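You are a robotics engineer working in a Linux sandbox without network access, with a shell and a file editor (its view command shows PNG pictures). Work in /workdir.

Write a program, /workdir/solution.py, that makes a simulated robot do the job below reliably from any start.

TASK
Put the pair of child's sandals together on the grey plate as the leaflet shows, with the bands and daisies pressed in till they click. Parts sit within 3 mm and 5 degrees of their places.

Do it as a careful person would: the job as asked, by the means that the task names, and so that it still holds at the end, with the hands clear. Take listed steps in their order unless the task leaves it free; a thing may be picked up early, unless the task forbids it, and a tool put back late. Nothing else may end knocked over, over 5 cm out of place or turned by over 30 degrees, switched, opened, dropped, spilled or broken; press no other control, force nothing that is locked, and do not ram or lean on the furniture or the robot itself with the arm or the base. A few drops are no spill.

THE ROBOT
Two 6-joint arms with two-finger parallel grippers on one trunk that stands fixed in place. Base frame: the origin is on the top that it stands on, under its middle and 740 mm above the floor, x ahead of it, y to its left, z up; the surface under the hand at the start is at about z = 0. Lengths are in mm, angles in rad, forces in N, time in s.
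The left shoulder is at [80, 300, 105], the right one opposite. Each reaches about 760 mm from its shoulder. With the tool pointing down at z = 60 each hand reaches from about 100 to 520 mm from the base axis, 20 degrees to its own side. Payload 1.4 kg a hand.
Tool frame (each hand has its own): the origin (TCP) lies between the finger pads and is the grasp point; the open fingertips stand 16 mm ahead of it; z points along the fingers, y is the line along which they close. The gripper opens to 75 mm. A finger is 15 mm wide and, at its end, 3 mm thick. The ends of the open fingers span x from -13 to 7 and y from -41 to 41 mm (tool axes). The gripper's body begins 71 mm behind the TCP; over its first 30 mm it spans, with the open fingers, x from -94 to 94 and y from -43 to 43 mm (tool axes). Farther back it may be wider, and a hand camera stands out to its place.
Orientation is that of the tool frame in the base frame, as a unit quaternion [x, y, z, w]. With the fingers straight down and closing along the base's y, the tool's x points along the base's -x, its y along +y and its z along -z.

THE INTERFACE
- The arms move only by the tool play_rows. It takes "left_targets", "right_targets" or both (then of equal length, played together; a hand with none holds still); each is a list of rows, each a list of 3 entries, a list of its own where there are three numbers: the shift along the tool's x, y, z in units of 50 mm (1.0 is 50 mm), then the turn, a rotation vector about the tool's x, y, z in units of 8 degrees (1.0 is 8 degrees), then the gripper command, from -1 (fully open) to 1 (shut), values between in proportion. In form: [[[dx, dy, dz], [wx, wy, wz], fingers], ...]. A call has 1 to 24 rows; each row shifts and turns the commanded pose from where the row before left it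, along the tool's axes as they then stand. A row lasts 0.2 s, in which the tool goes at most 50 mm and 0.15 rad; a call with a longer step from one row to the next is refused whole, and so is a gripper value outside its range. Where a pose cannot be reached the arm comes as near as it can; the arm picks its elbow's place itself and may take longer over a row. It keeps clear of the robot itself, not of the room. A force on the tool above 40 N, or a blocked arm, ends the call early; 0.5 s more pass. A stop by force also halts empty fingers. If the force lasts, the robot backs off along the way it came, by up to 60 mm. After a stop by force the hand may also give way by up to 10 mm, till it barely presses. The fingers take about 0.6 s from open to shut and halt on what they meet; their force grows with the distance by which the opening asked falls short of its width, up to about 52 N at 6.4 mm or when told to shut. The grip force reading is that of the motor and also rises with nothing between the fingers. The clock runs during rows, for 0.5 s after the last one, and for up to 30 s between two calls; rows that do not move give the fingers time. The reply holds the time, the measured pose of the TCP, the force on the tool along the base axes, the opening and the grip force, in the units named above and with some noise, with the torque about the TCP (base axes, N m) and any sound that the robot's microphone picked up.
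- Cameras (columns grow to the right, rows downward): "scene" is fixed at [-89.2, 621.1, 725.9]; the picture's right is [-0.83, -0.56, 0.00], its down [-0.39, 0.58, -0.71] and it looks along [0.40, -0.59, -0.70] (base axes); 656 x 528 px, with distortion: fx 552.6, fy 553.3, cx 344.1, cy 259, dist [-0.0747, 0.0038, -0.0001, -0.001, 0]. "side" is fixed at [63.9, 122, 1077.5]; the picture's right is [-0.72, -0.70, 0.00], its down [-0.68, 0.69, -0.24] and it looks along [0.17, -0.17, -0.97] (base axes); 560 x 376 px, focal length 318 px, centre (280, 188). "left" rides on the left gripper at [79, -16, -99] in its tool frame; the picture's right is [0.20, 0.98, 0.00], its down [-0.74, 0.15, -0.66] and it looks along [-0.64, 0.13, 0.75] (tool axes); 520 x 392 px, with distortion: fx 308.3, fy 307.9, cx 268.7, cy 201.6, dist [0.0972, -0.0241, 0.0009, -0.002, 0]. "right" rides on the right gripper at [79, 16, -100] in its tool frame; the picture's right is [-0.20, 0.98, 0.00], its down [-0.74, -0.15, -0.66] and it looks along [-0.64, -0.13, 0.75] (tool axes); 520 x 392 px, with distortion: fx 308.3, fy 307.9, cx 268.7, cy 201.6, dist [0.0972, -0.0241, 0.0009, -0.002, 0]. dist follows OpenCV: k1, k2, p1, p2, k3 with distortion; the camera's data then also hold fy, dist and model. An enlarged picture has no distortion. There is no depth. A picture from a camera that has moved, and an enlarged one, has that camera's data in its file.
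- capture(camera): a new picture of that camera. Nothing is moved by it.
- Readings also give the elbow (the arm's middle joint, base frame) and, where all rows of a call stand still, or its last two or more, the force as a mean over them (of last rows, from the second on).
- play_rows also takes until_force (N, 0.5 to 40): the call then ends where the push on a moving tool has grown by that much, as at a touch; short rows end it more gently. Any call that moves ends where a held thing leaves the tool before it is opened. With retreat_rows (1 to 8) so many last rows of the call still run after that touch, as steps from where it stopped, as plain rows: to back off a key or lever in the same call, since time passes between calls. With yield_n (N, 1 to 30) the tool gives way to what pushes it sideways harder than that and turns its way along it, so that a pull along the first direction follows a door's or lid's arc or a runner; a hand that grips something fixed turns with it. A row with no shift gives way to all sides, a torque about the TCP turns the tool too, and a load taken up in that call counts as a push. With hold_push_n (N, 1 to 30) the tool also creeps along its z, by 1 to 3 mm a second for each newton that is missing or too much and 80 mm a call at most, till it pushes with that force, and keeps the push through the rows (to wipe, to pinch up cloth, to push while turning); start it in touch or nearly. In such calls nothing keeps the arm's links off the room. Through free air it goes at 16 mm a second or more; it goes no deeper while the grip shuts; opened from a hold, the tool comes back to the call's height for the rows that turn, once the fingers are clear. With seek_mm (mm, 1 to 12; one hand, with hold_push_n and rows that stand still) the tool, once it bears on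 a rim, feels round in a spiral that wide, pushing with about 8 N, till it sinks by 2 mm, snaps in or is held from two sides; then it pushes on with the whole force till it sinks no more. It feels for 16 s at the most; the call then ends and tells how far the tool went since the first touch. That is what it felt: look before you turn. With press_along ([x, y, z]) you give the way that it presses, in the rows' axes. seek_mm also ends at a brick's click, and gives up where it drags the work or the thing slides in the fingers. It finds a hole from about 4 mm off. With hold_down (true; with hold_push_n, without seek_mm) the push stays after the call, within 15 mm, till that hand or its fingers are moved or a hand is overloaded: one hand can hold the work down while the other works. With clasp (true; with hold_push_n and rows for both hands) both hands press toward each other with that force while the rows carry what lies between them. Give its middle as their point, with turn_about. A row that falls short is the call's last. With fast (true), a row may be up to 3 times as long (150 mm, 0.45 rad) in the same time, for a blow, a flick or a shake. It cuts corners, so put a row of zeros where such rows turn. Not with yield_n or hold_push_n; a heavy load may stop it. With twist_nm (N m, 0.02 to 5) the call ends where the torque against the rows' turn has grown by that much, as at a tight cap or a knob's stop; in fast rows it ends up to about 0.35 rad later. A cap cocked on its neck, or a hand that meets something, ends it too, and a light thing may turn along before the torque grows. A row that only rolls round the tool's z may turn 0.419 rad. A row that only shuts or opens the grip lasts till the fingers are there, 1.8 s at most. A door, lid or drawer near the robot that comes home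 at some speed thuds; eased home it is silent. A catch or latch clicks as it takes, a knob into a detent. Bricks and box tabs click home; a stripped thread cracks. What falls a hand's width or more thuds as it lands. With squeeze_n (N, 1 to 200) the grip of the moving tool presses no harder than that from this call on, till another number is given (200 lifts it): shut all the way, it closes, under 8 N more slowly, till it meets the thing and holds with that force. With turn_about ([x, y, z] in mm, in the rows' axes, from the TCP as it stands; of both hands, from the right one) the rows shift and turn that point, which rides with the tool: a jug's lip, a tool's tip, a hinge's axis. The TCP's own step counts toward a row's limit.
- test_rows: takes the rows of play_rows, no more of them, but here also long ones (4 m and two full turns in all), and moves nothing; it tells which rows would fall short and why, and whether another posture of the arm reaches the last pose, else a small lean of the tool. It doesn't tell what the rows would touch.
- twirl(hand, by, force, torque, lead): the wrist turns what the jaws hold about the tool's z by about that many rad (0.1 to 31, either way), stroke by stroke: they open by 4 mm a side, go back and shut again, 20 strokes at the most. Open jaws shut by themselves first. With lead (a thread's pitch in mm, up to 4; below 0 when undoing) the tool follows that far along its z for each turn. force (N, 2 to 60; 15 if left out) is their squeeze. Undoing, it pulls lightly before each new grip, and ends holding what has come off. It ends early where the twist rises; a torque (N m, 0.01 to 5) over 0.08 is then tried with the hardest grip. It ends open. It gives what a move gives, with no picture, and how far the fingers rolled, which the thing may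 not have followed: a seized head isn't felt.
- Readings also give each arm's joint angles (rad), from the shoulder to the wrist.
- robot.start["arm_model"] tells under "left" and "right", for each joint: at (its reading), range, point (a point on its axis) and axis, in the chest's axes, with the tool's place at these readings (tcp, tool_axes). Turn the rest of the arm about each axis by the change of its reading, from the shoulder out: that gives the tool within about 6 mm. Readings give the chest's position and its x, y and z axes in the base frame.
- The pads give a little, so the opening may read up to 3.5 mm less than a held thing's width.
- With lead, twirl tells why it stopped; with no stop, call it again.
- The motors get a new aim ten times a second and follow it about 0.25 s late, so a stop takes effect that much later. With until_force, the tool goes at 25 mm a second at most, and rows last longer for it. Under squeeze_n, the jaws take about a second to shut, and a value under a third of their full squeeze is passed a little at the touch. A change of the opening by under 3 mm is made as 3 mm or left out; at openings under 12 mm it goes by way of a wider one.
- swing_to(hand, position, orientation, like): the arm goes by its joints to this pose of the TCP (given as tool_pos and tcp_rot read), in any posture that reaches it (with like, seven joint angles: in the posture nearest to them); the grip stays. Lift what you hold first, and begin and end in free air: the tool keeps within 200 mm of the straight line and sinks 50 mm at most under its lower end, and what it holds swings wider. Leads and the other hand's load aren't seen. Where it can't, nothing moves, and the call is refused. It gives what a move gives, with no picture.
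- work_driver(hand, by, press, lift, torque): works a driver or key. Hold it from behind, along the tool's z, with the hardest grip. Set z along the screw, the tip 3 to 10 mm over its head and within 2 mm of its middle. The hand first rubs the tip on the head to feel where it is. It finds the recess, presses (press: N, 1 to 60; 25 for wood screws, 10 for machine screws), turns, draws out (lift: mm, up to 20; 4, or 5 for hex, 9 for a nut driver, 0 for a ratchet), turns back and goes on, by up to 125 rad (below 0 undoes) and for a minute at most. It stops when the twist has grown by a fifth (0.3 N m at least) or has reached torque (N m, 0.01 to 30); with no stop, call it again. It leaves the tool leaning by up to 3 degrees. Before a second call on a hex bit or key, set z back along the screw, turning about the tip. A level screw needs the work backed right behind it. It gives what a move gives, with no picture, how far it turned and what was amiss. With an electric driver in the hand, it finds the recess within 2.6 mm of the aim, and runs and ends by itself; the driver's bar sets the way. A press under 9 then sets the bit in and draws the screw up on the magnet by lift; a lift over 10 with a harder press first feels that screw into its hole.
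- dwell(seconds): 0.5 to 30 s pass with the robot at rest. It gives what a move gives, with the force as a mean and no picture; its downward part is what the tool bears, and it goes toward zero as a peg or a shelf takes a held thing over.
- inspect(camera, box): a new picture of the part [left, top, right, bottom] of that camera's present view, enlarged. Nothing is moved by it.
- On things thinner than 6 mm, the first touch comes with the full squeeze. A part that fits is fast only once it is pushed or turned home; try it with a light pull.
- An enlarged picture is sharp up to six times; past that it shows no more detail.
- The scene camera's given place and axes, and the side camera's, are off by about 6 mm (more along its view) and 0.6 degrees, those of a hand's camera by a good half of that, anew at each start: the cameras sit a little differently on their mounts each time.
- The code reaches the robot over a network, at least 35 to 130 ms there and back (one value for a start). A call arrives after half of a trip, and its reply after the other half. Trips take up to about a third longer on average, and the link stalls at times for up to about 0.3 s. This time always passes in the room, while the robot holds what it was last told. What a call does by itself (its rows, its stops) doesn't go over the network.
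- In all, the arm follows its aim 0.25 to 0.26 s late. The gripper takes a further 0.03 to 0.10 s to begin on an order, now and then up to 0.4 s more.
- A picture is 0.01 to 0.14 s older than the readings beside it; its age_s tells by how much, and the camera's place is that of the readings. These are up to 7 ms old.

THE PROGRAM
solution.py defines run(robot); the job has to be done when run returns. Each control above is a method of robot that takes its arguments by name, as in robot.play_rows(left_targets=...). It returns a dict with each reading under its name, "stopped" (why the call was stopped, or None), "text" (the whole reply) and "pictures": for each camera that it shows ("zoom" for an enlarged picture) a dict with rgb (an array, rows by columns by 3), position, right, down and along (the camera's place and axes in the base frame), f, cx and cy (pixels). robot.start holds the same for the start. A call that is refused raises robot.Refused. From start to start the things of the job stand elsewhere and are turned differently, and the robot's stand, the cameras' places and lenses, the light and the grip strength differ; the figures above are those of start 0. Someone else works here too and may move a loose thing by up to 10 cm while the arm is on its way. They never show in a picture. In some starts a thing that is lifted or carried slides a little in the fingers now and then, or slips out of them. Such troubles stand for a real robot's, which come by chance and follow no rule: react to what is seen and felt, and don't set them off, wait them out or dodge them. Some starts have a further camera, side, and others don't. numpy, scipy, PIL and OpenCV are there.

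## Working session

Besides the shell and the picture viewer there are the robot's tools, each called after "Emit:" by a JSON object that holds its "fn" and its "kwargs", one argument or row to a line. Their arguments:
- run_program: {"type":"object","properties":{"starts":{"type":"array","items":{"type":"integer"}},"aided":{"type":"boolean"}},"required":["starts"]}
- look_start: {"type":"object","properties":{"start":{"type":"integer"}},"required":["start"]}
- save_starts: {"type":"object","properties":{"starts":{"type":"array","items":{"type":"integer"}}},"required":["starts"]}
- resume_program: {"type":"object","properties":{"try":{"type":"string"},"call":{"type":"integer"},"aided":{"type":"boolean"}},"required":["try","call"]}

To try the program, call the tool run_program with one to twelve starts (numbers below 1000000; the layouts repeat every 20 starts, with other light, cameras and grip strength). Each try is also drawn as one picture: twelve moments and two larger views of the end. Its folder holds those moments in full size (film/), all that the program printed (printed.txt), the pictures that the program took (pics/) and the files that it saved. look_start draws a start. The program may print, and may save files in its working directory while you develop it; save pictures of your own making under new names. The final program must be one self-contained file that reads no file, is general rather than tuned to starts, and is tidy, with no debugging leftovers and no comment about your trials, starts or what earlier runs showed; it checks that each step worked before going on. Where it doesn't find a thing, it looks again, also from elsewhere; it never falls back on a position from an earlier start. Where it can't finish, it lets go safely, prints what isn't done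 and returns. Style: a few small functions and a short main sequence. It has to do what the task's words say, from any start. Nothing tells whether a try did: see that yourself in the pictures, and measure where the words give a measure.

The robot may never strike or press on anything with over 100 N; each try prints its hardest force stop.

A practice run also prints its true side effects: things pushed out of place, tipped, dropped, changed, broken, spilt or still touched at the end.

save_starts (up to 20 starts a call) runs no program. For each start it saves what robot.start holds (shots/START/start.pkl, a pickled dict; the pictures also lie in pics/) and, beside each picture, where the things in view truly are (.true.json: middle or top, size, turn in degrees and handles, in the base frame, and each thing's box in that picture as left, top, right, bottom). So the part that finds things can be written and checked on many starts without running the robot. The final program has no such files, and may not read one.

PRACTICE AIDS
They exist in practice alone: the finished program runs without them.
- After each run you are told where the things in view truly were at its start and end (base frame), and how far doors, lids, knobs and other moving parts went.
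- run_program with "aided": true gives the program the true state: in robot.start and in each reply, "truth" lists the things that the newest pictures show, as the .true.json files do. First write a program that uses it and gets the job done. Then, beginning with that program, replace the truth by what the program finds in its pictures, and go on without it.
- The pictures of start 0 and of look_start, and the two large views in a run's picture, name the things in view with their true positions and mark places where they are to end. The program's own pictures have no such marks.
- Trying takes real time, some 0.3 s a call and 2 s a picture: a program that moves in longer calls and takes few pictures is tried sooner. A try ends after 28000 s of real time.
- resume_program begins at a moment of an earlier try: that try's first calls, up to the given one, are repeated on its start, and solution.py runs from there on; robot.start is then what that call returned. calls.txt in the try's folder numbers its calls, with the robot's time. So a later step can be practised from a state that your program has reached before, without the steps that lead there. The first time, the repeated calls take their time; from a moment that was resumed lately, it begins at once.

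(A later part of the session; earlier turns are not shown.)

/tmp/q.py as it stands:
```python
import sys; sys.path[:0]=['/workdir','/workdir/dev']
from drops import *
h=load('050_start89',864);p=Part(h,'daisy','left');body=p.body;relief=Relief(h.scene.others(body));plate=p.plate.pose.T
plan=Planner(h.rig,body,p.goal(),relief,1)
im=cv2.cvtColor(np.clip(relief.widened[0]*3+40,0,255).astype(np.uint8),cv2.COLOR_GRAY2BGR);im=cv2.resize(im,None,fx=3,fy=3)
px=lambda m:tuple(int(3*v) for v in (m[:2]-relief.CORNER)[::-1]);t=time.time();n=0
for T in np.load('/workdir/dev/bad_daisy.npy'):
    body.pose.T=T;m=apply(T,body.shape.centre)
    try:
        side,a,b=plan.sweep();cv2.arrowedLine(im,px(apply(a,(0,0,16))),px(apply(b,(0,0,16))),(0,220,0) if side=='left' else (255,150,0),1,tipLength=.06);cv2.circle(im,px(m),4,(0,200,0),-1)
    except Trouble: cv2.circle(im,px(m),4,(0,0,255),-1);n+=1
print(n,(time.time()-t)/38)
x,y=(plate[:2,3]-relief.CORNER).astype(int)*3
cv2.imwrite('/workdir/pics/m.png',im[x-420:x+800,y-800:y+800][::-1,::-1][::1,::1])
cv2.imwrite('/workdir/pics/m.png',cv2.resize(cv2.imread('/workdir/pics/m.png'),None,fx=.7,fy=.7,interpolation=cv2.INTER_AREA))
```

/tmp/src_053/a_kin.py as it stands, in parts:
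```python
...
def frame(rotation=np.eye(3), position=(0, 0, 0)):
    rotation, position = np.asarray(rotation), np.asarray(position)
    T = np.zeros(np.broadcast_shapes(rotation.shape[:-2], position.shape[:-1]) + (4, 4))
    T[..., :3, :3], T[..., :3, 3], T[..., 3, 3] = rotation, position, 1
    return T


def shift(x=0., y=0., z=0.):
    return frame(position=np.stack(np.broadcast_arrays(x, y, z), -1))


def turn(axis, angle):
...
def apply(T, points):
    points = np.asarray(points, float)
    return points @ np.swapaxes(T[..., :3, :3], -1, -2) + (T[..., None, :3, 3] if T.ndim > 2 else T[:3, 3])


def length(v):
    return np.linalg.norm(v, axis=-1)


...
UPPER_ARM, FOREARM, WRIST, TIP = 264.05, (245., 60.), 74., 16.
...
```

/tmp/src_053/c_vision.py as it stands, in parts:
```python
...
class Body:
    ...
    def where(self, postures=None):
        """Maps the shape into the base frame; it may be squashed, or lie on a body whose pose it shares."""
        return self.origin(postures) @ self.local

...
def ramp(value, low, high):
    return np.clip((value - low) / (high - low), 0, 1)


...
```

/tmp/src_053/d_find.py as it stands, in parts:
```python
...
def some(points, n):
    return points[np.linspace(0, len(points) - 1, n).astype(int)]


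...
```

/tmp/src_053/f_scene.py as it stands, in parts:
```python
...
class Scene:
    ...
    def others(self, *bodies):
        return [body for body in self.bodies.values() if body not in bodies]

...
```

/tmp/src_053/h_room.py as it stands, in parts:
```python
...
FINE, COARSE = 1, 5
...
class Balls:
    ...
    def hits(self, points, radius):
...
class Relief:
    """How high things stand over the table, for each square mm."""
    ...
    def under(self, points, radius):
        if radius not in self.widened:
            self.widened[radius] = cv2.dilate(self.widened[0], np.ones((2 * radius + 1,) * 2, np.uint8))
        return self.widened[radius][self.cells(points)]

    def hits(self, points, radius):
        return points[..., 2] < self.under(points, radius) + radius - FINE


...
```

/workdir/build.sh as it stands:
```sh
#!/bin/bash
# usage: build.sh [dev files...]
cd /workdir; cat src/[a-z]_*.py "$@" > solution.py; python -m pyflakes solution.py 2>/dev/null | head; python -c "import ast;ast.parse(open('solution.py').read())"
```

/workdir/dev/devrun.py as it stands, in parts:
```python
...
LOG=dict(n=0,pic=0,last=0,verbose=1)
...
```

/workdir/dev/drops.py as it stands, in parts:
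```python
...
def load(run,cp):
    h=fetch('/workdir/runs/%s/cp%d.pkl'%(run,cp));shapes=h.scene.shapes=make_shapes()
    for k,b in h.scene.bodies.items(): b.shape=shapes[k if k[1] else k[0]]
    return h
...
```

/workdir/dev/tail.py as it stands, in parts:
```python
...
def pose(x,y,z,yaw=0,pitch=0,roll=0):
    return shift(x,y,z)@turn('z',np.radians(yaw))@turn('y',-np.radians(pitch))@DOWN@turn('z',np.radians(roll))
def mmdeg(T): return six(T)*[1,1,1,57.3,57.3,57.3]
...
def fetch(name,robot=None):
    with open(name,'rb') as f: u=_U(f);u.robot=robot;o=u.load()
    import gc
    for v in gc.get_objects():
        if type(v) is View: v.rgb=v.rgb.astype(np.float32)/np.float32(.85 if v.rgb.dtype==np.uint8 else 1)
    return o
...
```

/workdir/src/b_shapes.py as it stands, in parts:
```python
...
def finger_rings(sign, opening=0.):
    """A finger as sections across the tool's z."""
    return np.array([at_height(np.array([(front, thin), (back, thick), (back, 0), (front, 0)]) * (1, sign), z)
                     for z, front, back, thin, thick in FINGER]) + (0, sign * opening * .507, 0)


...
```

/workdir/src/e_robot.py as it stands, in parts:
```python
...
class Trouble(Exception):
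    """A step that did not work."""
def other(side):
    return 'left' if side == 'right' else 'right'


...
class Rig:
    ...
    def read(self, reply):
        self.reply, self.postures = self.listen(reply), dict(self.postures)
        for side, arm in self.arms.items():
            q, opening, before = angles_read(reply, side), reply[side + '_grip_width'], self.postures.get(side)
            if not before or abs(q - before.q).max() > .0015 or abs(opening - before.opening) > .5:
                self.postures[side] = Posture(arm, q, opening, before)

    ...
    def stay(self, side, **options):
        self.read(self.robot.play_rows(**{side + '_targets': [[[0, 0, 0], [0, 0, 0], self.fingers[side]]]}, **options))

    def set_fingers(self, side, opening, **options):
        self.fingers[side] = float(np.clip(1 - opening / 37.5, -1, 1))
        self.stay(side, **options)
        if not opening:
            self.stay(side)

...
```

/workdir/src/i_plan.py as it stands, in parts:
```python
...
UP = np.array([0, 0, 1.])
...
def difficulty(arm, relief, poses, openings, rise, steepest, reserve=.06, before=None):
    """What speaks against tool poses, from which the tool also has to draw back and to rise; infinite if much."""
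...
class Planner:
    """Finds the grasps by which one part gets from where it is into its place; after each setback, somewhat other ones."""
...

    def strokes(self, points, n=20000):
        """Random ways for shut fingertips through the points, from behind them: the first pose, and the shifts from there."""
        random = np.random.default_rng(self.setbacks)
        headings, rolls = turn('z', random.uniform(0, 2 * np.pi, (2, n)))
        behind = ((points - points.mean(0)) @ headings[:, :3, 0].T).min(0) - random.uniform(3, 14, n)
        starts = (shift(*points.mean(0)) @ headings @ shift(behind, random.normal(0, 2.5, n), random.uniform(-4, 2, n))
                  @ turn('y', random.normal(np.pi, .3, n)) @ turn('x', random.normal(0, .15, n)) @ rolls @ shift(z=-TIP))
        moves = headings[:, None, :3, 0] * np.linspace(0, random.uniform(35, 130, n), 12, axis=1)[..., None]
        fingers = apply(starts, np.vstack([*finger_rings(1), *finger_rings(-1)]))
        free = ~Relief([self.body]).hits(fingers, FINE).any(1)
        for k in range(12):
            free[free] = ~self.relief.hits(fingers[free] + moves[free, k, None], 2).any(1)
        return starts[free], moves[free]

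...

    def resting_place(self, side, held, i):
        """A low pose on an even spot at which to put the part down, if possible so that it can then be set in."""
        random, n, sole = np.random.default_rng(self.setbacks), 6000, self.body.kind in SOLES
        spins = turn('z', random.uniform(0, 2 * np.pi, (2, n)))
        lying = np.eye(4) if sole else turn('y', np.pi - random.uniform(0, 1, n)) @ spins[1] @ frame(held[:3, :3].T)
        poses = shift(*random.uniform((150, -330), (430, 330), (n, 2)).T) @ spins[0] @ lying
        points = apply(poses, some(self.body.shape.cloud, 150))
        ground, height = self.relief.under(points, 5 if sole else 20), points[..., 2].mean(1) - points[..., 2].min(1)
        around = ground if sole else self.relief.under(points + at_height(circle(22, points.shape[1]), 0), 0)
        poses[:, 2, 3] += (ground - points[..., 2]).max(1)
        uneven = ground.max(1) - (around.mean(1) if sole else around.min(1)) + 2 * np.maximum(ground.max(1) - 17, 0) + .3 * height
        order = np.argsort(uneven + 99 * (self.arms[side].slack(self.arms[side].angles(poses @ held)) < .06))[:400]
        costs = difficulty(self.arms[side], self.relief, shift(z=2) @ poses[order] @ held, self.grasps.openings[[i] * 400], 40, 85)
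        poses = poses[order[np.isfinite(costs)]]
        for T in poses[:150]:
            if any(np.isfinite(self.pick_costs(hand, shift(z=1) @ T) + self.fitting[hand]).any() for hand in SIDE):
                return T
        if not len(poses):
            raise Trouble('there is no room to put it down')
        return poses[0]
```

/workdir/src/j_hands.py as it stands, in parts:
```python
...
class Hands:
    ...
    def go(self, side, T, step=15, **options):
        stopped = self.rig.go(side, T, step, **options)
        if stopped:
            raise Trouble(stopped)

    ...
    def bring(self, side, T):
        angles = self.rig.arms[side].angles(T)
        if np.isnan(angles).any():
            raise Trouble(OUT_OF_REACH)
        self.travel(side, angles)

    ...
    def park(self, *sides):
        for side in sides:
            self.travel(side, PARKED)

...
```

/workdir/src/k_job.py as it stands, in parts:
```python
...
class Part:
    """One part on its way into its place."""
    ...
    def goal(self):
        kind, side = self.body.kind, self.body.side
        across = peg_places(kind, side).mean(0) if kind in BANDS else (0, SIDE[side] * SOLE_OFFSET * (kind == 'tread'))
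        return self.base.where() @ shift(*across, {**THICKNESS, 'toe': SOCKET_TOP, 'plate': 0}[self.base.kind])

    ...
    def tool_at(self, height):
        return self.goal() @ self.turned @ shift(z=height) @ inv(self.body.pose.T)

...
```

```bash
cd /workdir && cp -r src /tmp/src_push0 && python - <<'E'
import re
p='src/i_plan.py';s=open(p).read()
a=s.index('    def strokes(');b=s.index('    def resting_place')
new='''    def strokes(self, points, n=40000):
        """Random free ways for shut fingertips to run into the points: the first poses, and the shifts from there."""
        random = np.random.default_rng(self.setbacks)
        headings, rolls = turn('z', random.uniform(0, 2 * np.pi, n)), turn('z', random.choice([0, 0, 2, 2, 1, 3], n) * np.pi / 2)
        behind = ((points - points.mean(0)) @ headings[:, :3, 0].T).min(0) - random.uniform(3, 14, n)
        starts = (shift(*points.mean(0)) @ headings @ shift(behind, random.normal(0, 2, n), random.uniform(-3, 2, n))
                  @ turn('y', random.normal(np.pi, .3, n)) @ turn('x', random.normal(0, .1, n)) @ rolls @ shift(z=-TIP))
        moves = headings[:, None, :3, 0] * np.linspace(0, random.uniform(35, 130, n), 12, axis=1)[..., None]
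        rings = np.concatenate([finger_rings(1), finger_rings(-1)], 1)
        fingers = apply(starts, np.vstack([*rings, *(rings[1:] + rings[:-1]) / 2]))
        free = ~Relief([self.body]).hits(fingers, FINE).any(1)
        for k in range(12):
            free[free] = ~self.relief.hits(fingers[free] + moves[free, k, None], FINE).any(1)
        return starts[free], moves[free]

    def sweep(self):
        """The hand, and its poses before and after, to push the part out to more open ground."""
        points = apply(self.body.pose.T, some(self.body.shape.cloud, 60))
        starts, moves = self.strokes(points)
        ends, options = points.mean(0) + .85 * moves[:, -1], []
        jamming = self.relief.hits(points + 2 * UP + moves[:, :, None], 0).mean((1, 2))
        hemming = self.relief.under(ends, 22) - self.relief.under(ends, 0)
        costs = 30 * jamming + hemming / 5 + length(moves[:, -1]) / 100 + ramp(abs(ends[:, 0] - 300), 100, 200) * 3
        for k, (side, arm) in itertools.product(np.argsort(costs)[:60], self.arms.items()):
            poses = frame(position=moves[k] + 12 * UP) @ starts[k]
            options.append((costs[k] + difficulty(arm, self.relief, poses, np.zeros(12), 30, 60).max(), side, k))
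        cost, side, k = min(options, default=(np.inf, None, None))
        if np.isinf(cost):
            raise Trouble('no finger gets behind it')
        return side, starts[k], shift(*moves[k, -1]) @ starts[k]

'''
open(p,'w').write(s[:a]+new+s[b:])
E
./build.sh dev/tail.py dev/devrun.py; python /tmp/q.py; grep -n -A3 "def ramp" src/*.py
```

```text
0 1.2373190114372654
src/c_vision.py:133:def ramp(value, low, high):
src/c_vision.py-134-    return np.clip((value - low) / (high - low), 0, 1)
src/c_vision.py-135-
src/c_vision.py-136-
```

View /workdir/pics/m.png

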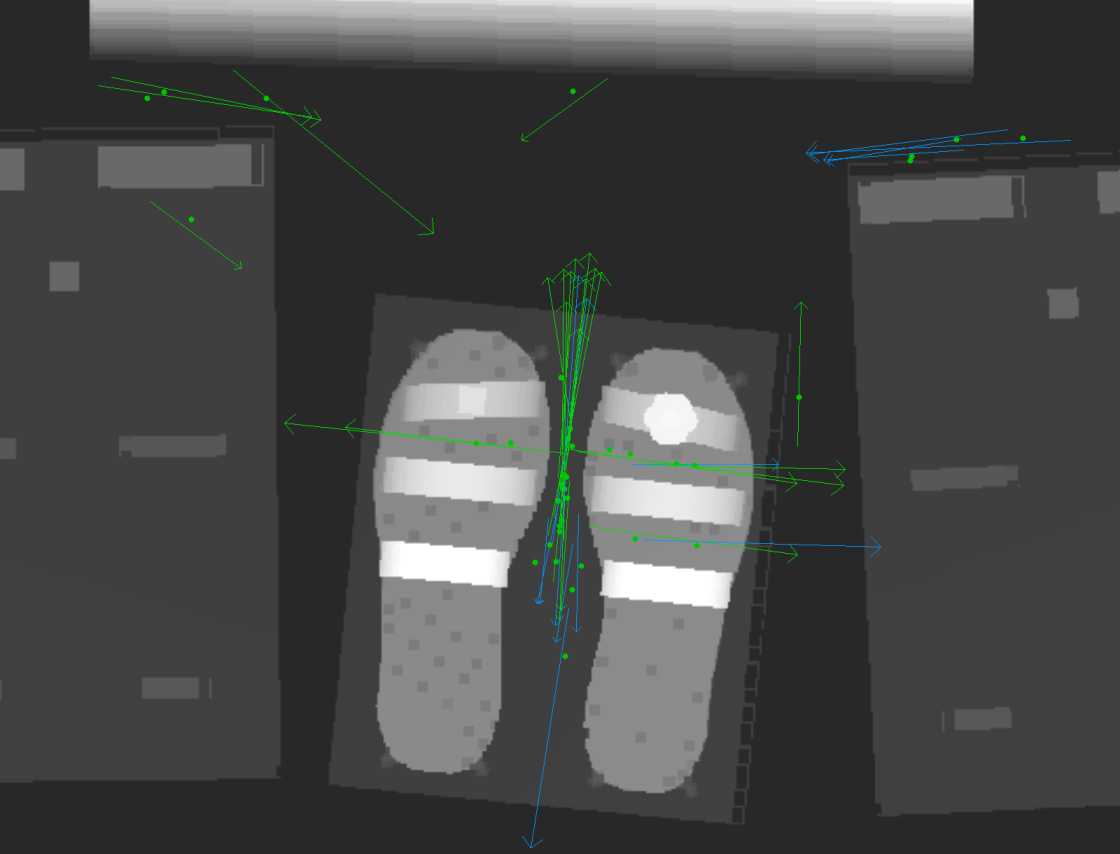

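```bash
cd /workdir && cat dev/devrun.py; ls dev
```

```text
import json,traceback
LOG=dict(n=0,pic=0,last=0,verbose=1)
def dbg(*a):
    print(f"[{LOG['n']}]",*a)
    if a[0]=='TROUBLE': LOG['troubles']=LOG.get('troubles',0)+1
def dbg_miss(p): dbg('   miss',mmdeg(inv(p.goal()@p.turned)@p.hands.pose_of(p.body)).round(1),round(p.miss()[0],1))
def dbg_way(side,way):
    if not way or len(way)>1: dbg('way',side,way and len(way))
def dbg_text(r):
    t=[l for l in r['text'].split('\n') if not any(l.startswith(k) for k in ('left','right','chest','clock'))]
    dbg('TEXT',t,{k:v for k,v in r.items() if not k.startswith(('left','right','chest','clock','text','pictures','truth','stopped'))})
def dbg_refine(views,bodies,before,S):
    LOG['pic']+=1
    dbg(' refine',LOG['pic'],' | '.join('%s %.2f/%d %s'%(b.kind,*support(S,b),np.round(werr(b.origin(views[0].postures),T),1).tolist() if i<2 else '') for i,(b,T) in enumerate(zip(bodies,before))))
    dump('r%03d'%LOG['pic'],tile([cv2.resize(overlay(v,bodies,S,grip=True),(520,392),interpolation=cv2.INTER_AREA) for v in views],len(views)))
TRUTH={}
def dbg_record(hands,views,body,beneath,sure):
    store('s%03d.pkl'%(LOG['pic']+1),(hands.scene,views,body,list(beneath),sure,list(TRUTH.values())),None,hands.scene.shapes)
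class Counted:
    def __init__(s,r): s.r=r;s.start=r.start;s.Refused=r.Refused
    def __getattr__(s,k):
        def f(**kw):
            LOG['n']+=1
            if k not in('capture','inspect'): LOG['last']=LOG['n']
            r=getattr(s.r,k)(**kw)
            if r.get('pictures'): TRUTH.update({t['name']+str(np.sign(t['centre'][1]) if 0 else i if ('band' in t['name'] or 'daisy' in t['name']) else ''):t for i,t in enumerate(r.get('truth') or [])})
            else: TRUTH.clear()
            if r.get('heard') or r.get('stopped'): LOG.setdefault('events',[]).append((LOG['n'],r.get('heard'),r.get('stopped')))
            if r.get('heard'): dbg('HEARD',r['heard'])
            return r
        return f
def checkpoint(hands,tag):
    store(f"cp{LOG['last']}.pkl",hands,hands.rig.robot,hands.scene.shapes);print('== checkpoint',LOG['last'],tag,'t=%.0f'%hands.rig.reply['clock'])
def begin(robot):
    robot=Counted(robot);cfg=json.load(open('/workdir/dev/cfg.json'))
    if cfg.get('cp') and robot.start['clock']>1:
        hands=fetch('/workdir/runs/%s/cp%d.pkl'%tuple(cfg['cp']),robot);LOG['n']=LOG['last']=cfg['cp'][1];hands.rig.__dict__.setdefault('lag',dict.fromkeys(SIDE,np.zeros(6)));hands.rig.__dict__.setdefault('clicks',0);hands.rig.read(robot.start)
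        shapes=hands.scene.shapes=make_shapes()
        for k,b in hands.scene.bodies.items(): b.shape=shapes[k if k[1] else k[0]];b.local=getattr(b,'local',np.eye(4))
    else:
        rig=Rig(robot);hands=Hands(rig,survey(rig))
    return hands,cfg
def dbg_error(e):
    if 'hands' in LOG and type(e) is not Enough: store('t%d.pkl'%LOG['n'],LOG['hands'],LOG['hands'].rig.robot,LOG['hands'].scene.shapes)
    if type(e) not in (Trouble,Enough): traceback.print_exc(file=sys.stdout,limit=-3);LOG['errors']=LOG.get('errors',0)+1
class Enough(Exception): pass
def dbg_part(p):
    LOG['hands']=p.hands;n=sum(b.pose is p.plate.pose for b in p.scene.others(p.plate))
    checkpoint(p.hands,(n,p.body.kind,p.body.side))
    if n>=LOG['cfg'].get('last',14): raise Enough('enough')
real_run,real_survey,real_order,real_Rig=run,survey,in_order,Rig
def run(robot):
    global survey,in_order
    robot=Counted(robot);cfg=LOG['cfg']=json.load(open('/workdir/dev/cfg.json'))
    if cfg.get('cp') and robot.start['clock']>1:
        hands,_=begin(robot.r)
        try:
            for p in real_order(hands):
                if p.body.pose is not p.plate.pose: dbg_part(p);p.assemble()
            for side in SIDE: Sandal(hands,side).square_up()
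        except Exception as e: dbg_error(e);print('STOPPED',e)
        withdraw(hands)
    else: real_run(robot)
    print('.'+' '*1450)
    print('clicks',LOG['hands'].rig.clicks,'troubles',LOG.get('troubles',0),'errors',LOG.get('errors',0),'heard',[(n,h) for n,h,_ in LOG.get('events',[]) if h and h!='snap'])
D8.pkl
ba.pkl
bad_daisy.npy
bad_toe.npy
band7.pkl
cal6.py
cfg.json
d1.py
d10.py
d11.py
d12.py
d13.py
d14.py
d15.py
d16.py
d17.py
d18.py
d19.py
d2.py
d20.py
d3.py
d4.py
d5.py
d6.py
d7.py
d8.py
d9.py
devrun.py
drops.py
e1.py
e2.py
e3.py
e4.py
e5.py
e6.py
e7.py
e8.py
exp1.py
exp2.py
expbase.py
fake.py
final_037.py
final_057.py
kin.py
kin0.py
lib.py
obs.pkl
off.py
outline.pkl
sfit.py
soles.pkl
strict.py
sv.py
t1.py
t110.py
t2.py
t3.py
t4.py
t5.py
t6.py
t7.py
t8.py
t9.py
tail.py
u1.py
u10.py
u11.py
u12.py
u2.py
u3.py
u4.py
u5.py
u6.py
u7.py
u8.py
u9.py
v1.py
v10.py
v11.py
v12.py
v13.py
v14.py
v15.py
v16.py
v17.py
v18.py
v19.py
v2.py
v20.py
v21.py
v22.py
v23.py
v24.py
v25.py
v3.py
v4.py
v5.py
v6.py
v7.py
v8.py
v9.py
w1.py
w2.py
w3.py
w4.py
w5.py
w6.py
x1.py
```

```bash
cd /workdir && cat > dev/droptest.py <<'E'

real_set_in=Part.set_in
def dropping(self):
    spot=LOG['cfg'].pop('drop',None)
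    if not spot: return real_set_in(self)
    hands,body,side=self.hands,self.body,self.body.holder
    hands.park(other(side))
    T=self.tool_at(30);want=apply(self.plate.where(),spot)-apply(T@body.pose.T,body.shape.centre)
    hands.bring(side,shift(*want)@shift(z=30)@T);self.rig.go(side,shift(*want)@T)
    self.rig.set_fingers(side,40);self.rig.stay(side)
    raise Trouble('test drop')
Part.set_in=dropping
E
./build.sh dev/tail.py dev/devrun.py dev/droptest.py; echo '{"cp":["053_start104",850],"drop":[15,0,68]}' > dev/cfg.json
```

```text
(no output)
```

Emit:
{"fn": "resume_program", "kwargs": {
  "try": "053_start104",
  "call": 850
}}

```text
start 104: the program ran to its end; ended at 2499 s after 819 calls; force stops 0; side effects: none; picture: runs/058_start104/film.png
truly, at the start (base frame, mm): sandal assembly plate middle [280.0, -25.0, 8.0], turned -90.0 degrees; left sandal tread middle [205.0, 102.0, 25.0], turned 149.0 degrees; left cork platform middle [273.0, 251.0, 23.0], turned 0.0 degrees; left footbed middle [274.0, 351.0, 19.0], turned 0.0 degrees; right sandal tread middle [304.0, -161.0, 26.0], turned 173.0 degrees; right cork platform middle [273.0, -307.0, 23.0], turned 0.0 degrees; right footbed middle [273.0, -407.0, 19.0], turned 0.0 degrees; instep band middle [480.0, 411.0, 8.0], turned 42.0 degrees; middle band middle [451.0, 145.0, 32.0], turned 0.0 degrees; left toe band middle [451.0, 255.0, 31.0], turned 0.0 degrees; daisy stud middle [388.0, 167.0, 15.0], turned 93.0 degrees; instep band middle [451.0, -418.0, 40.0], turned 0.0 degrees; middle band middle [451.0, -203.0, 32.0], turned 0.0 degrees; right toe band middle [412.0, -328.0, 16.0], turned -64.0 degrees; daisy stud middle [409.0, -443.0, 15.0], turned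 -144.0 degrees; right sandal parts board middle [315.0, -308.0, 11.0], turned -90.0 degrees
truly, at the end (base frame, mm): sandal assembly plate middle [280.0, -25.0, 8.0], turned -90.0 degrees; left sandal tread middle [280.0, 26.0, 21.0], turned 0.0 degrees; left cork platform middle [280.0, 26.0, 21.0], turned 0.0 degrees; left footbed middle [280.0, 26.0, 31.0], turned 0.0 degrees; right sandal tread middle [280.0, -76.0, 21.0], turned 0.0 degrees; right cork platform middle [280.0, -76.0, 21.0], turned 0.0 degrees; right footbed middle [279.0, -76.0, 31.0], turned 0.0 degrees; instep band middle [273.0, 30.0, 51.0], turned 0.0 degrees; middle band middle [313.0, 26.0, 43.0], turned 0.0 degrees; left toe band middle [352.0, 24.0, 42.0], turned 0.0 degrees; daisy stud middle [352.0, 24.0, 64.0], turned 150.0 degrees; instep band middle [274.0, -80.0, 51.0], turned 0.0 degrees; middle band middle [314.0, -77.0, 43.0], turned -180.0 degrees; right toe band middle [353.0, -75.0, 42.0], turned 180.0 degrees; daisy stud middle [311.0, -25.0, 14.0], turned 90.0 degrees; duster middle [214.0, 505.0, 19.0], its own corners [[283.0, 550.0, 1.0], [262.0, 476.0, 18.0], [124.0, 454.0, 1.0], [127.0, 536.0, 11.0]], 24% lying open
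 got
[910] way right 2
[916] way right 2
[1007] TROUBLE it is nowhere to be seen None
[1109] TROUBLE it is nowhere to be seen None
[1211] TROUBLE it is nowhere to be seen None
[1235] push out right [327.  34.  38. 123.  38. 103.] [ 332.   56.   54. -117.  119.   10.] [ -1. -50.]
[1242]  refine 7 daisy 0.36/18 [0.3, 1.1, 1.0, -0.4, -1.7, 0.6] | footbed 0.50/0 [0.0, 0.0, 0.0, 0.0, 0.0, 0.0] | instep 0.50/0  | middle 0.50/0  | toe 0.50/0 
[1245]  refine 8 daisy 0.42/21 [0.3, 1.1, 1.1, 0.2, -2.4, 0.5] | footbed 0.50/0 [0.0, 0.0, 0.0, 0.0, 0.0, 0.0] | instep 0.50/0  | middle 0.50/0  | toe 0.50/0 
[1247]   behind it [ 0.92 -0.05 -0.01  0.04 -0.04  0.13] None
[1249]   pushed [ 0.26  1.96 -1.44  0.26 -0.    0.21] None
[1261] TROUBLE no grasp reaches it None
[1359] TROUBLE it is nowhere to be seen None
[1461] TROUBLE it is nowhere to be seen None
[1563] TROUBLE it is nowhere to be seen None
[1665] TROUBLE it is nowhere to be seen None
STOPPED the right daisy could not be set in: it is nowhere to be seen
.                                                                                                                                                                                                                                                                                                                                                                                                                                                                                                                                                                                                                                                                                                                                                                                                                                                                                                                                                                                                                                                                                                                                                                                                                                                                                                                                                                                                                                             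                                                             
clicks 7 troubles 9 errors 0 heard []
```

```bash
cd /workdir; grep -v "^ *$" runs/058_start104/printed.txt | cut -c1-220 | sed -n 1,60p; ls runs/058_start104/pics | wc -l;  ls runs/058_start104/pics | head -40 | tr '\n' ' '; cat mp.py
```

```text
== checkpoint 850 (13, 'daisy', 'right') t=1020
[850] pick daisy right right [0. 0. 3.] 23.0 tilt 2.0 at [ 412. -440.   14.   -1.   -2.    6.] skew [0. 0. 0.] cost 0.0
[857]  refine 1 daisy 0.97/113 [1.1, 1.1, -0.3, 0.6, 1.6, -0.2]
[860]  refine 2 daisy 0.94/115 [-0.4, 0.4, -0.2, -0.2, 0.2, 0.2]
[862]   closing [-0.31 -0.42  1.21 -0.16 -0.06 -0.25]
[864]   closing [-1.11 -0.23 -1.87  0.28  0.3  -0.08]
[866] closed in [-0.2  -0.23  0.03 -0.06 -0.1   0.04] None
[868] grip right width 22.8 for 23.0 force 27.6
[871]  refine 3 daisy 0.85/70 [0.1, -0.3, 0.4, -0.1, 0.6, 0.0]
[878] TROUBLE test drop None
[894] push out right [295. -22.  16. -20. -20.  57.] [270. -22.  33.   1. 173.  -2.] [123.  -1.]
[898] way right 2
[899]  refine 4 daisy 0.63/46 [0.2, -0.9, -0.0, 0.7, 0.8, 0.7] | footbed 0.57/9 [-0.3, -0.2, -0.0, 0.0, 0.1, 0.6] | instep 0.91/50  | middle 0.50/0  | toe 0.50/0 
[899]  refine 5 daisy 0.93/79 [0.0, -0.1, -0.0, 0.2, 0.2, -0.0] | footbed 0.57/9 [-0.1, -0.1, -0.0, 0.0, 0.1, 0.2] | instep 0.90/50  | middle 0.50/0  | toe 0.50/0 
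[902]  refine 6 daisy 0.88/42 [-0.2, -0.0, -0.1, 0.3, 0.2, -0.1] | footbed 0.67/11 [-0.2, 0.0, -0.0, 0.0, 0.0, -0.1] | instep 0.60/30  | middle 0.50/0  | toe 0.50/0 
[904]   behind it [ 0.05  0.91 -1.44  0.05  0.11  0.11] None
[905]   pushed [-94.34  -4.05   3.48  -0.38   8.1    0.88] stopped in row 15 (right hand): the force on the tool changed by as much as was asked; the commanded pose now lies on the row's line, as far along as the tool go
[910] way right 2
[916] way right 2
[1007] TROUBLE it is nowhere to be seen None
[1109] TROUBLE it is nowhere to be seen None
[1211] TROUBLE it is nowhere to be seen None
[1235] push out right [327.  34.  38. 123.  38. 103.] [ 332.   56.   54. -117.  119.   10.] [ -1. -50.]
[1242]  refine 7 daisy 0.36/18 [0.3, 1.1, 1.0, -0.4, -1.7, 0.6] | footbed 0.50/0 [0.0, 0.0, 0.0, 0.0, 0.0, 0.0] | instep 0.50/0  | middle 0.50/0  | toe 0.50/0 
[1245]  refine 8 daisy 0.42/21 [0.3, 1.1, 1.1, 0.2, -2.4, 0.5] | footbed 0.50/0 [0.0, 0.0, 0.0, 0.0, 0.0, 0.0] | instep 0.50/0  | middle 0.50/0  | toe 0.50/0 
[1247]   behind it [ 0.92 -0.05 -0.01  0.04 -0.04  0.13] None
[1249]   pushed [ 0.26  1.96 -1.44  0.26 -0.    0.21] None
[1261] TROUBLE no grasp reaches it None
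[1359] TROUBLE it is nowhere to be seen None
[1461] TROUBLE it is nowhere to be seen None
[1563] TROUBLE it is nowhere to be seen None
[1665] TROUBLE it is nowhere to be seen None
STOPPED the right daisy could not be set in: it is nowhere to be seen
.                                                                                                                                                                                                                           
clicks 7 troubles 9 errors 0 heard []
460
1002_left.json 1002_left.png 1005_left.json 1005_left.png 1008_left.json 1008_left.png 1011_left.json 1011_left.png 1014_left.json 1014_left.png 1018_left.json 1018_left.png 1021_left.json 1021_left.png 1024_left.json 1024_left.png 1027_left.json 1027_left.png 1030_left.json 1030_left.png 1033_right.json 1033_right.png 1036_right.json 1036_right.png 1039_right.json 1039_right.png 1042_right.json 1042_right.png 1045_right.json 1045_right.png 1048_right.json 1048_right.png 1051_right.json 1051_right.png 1054_right.json 1054_right.png 1057_right.json 1057_right.png 1060_right.json 1060_right.png import cv2,numpy as np,sys,glob
run=glob.glob(f'/workdir/runs/{sys.argv[1]}*')[0]
T=[]
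for n in sys.argv[2:]:
    f=glob.glob(f'{run}/pics/{int(n):03d}_*.png')[0];t=cv2.resize(cv2.imread(f),(520,392));cv2.putText(t,n,(5,20),0,.7,(0,255,255),2);T.append(t)
c=3 if len(T)>4 or len(T)==3 else 2
T+=[T[0]*0]*(-len(T)%c)
cv2.imwrite('/workdir/pics/m.png',np.vstack([np.hstack(T[i:i+c]) for i in range(0,len(T),c)]))
```

```bash
cd /workdir && ls runs/058_start104/pics/*.png | xargs -n1 basename | sort -n | head -30 | tr '\n' ' '; python mp.py 058 $(ls runs/058_start104/pics/*.png | xargs -n1 basename | sort -n | awk -F_ '$1+0>878 && $1+0<935{print $1+0}' | head -12)
```

```text
912_zoom.png 913_zoom.png 916_zoom.png 927_zoom.png 945_right.png 948_right.png 951_right.png 956_zoom.png 959_zoom.png 968_right.png 971_right.png 974_right.png 981_left.png 984_left.png 987_left.png 996_left.png 999_left.png 1002_left.png 1005_left.png 1008_left.png 1011_left.png 1014_left.png 1018_left.png 1021_left.png 1024_left.png 1027_left.png 1030_left.png 1033_right.png 1036_right.png 1039_right.png 
```

View /workdir/pics/m.png

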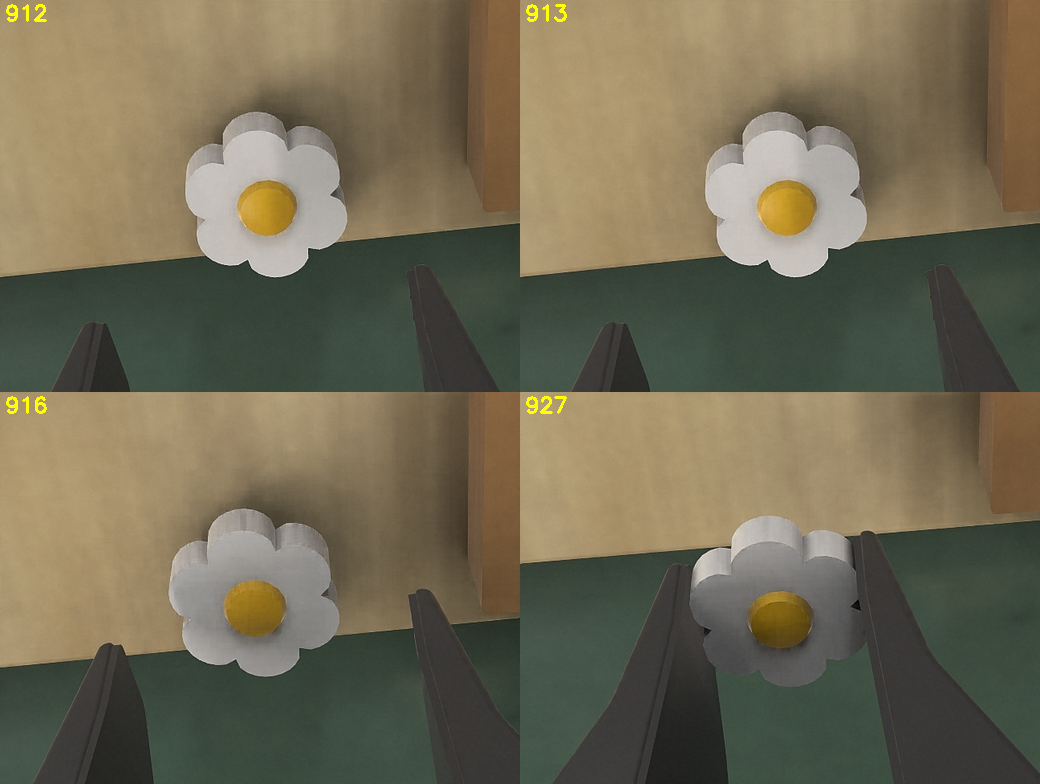

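```bash
cd /workdir && python mp.py 058 945 948 951 956 959 968 971 974 981
```

```text
(no output)
```

View /workdir/pics/m.png

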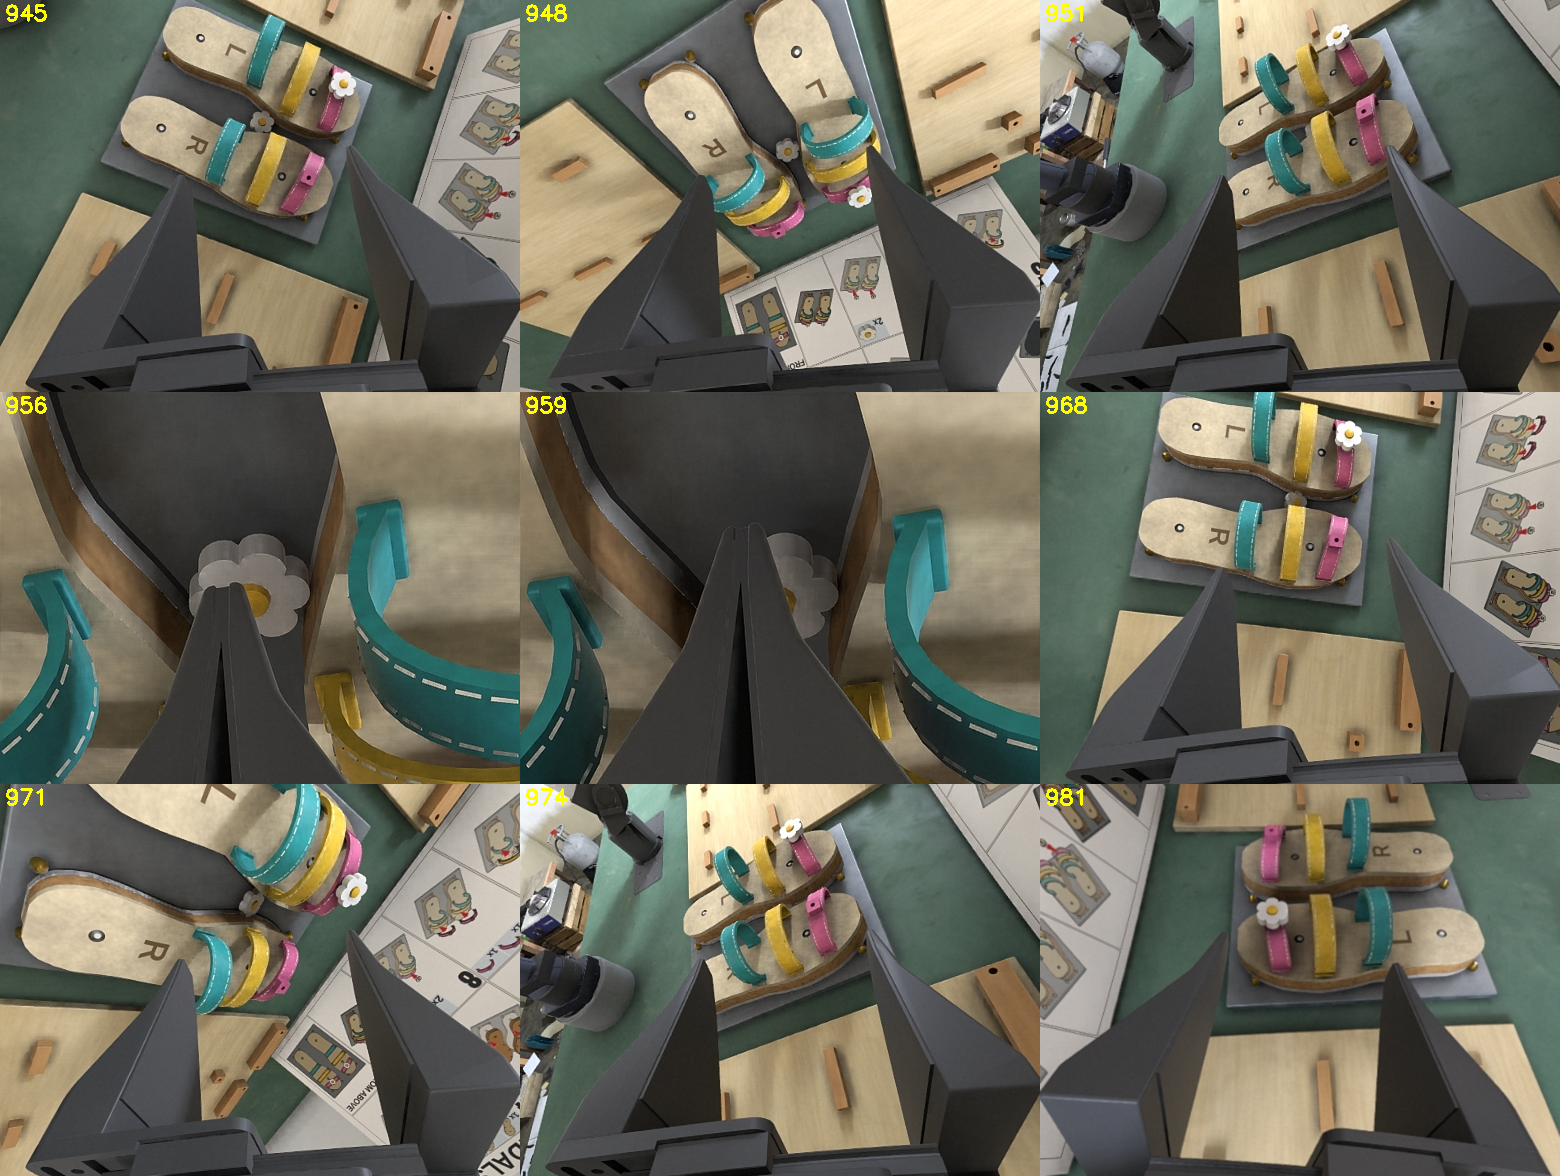

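```bash
cd /workdir && python - <<'E'
p='src/i_plan.py';s=open(p).read()
s=s.replace("jamming = self.relief.hits(points + 2 * UP + moves[:, :, None], 0).mean((1, 2))","jamming = self.relief.hits(points + 2 * UP + moves[:, :, None], 0).mean(2).max(1)")
s=s.replace("costs = 30 * jamming +","costs = 60 * jamming +")
open(p,'w').write(s)
E
./build.sh dev/tail.py dev/devrun.py dev/droptest.py; ls runs/058_start104/*.pkl | xargs -n1 basename | tr '\n' ' '; cat > /tmp/q2.py <<'E'
import sys; sys.path[:0]=['/workdir','/workdir/dev']
from drops import *
h=load('058_start104',850);p=Part(h,'daisy','right');body=p.body;relief=Relief(h.scene.others(body))
_,views,b,*_=fetch('/workdir/runs/058_start104/s004.pkl');body.pose.T=b.pose.T
for sb in range(4):
  plan=Planner(h.rig,body,p.goal(),relief,sb)
  side,a,b=plan.sweep();print(mmdeg(body.pose.T).round(),side,apply(a,(0,0,16)).round(),(b-a)[:2,3].round(),mmdeg(a).round())
E
python /tmp/q2.py; python /tmp/q.py
```

```text
cp850.pkl s001.pkl s002.pkl s003.pkl s004.pkl s005.pkl s006.pkl s007.pkl s008.pkl t1007.pkl t1109.pkl t1211.pkl t1261.pkl t1359.pkl t1461.pkl t1563.pkl t1665.pkl t878.pkl [295. -22.  16. -20. -20.  57.] right [319. -22.  20.] [-58.  -4.] [317. -24.  35.  -6. 171.  10.]
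[295. -22.  16. -20. -20.  57.] right [316. -22.  20.] [-67.  -1.] [315. -22.  36.  -1. 176.   5.]
[295. -22.  16. -20. -20.  57.] left [314. -24.  19.] [-36.  -3.] [311. -22.  34.  -4. 167. -11.]
[295. -22.  16. -20. -20.  57.] right [319. -24.  18.] [-38.  -2.] [317. -24.  34.  -5. 173.   4.]
0 1.1859464708127474
```

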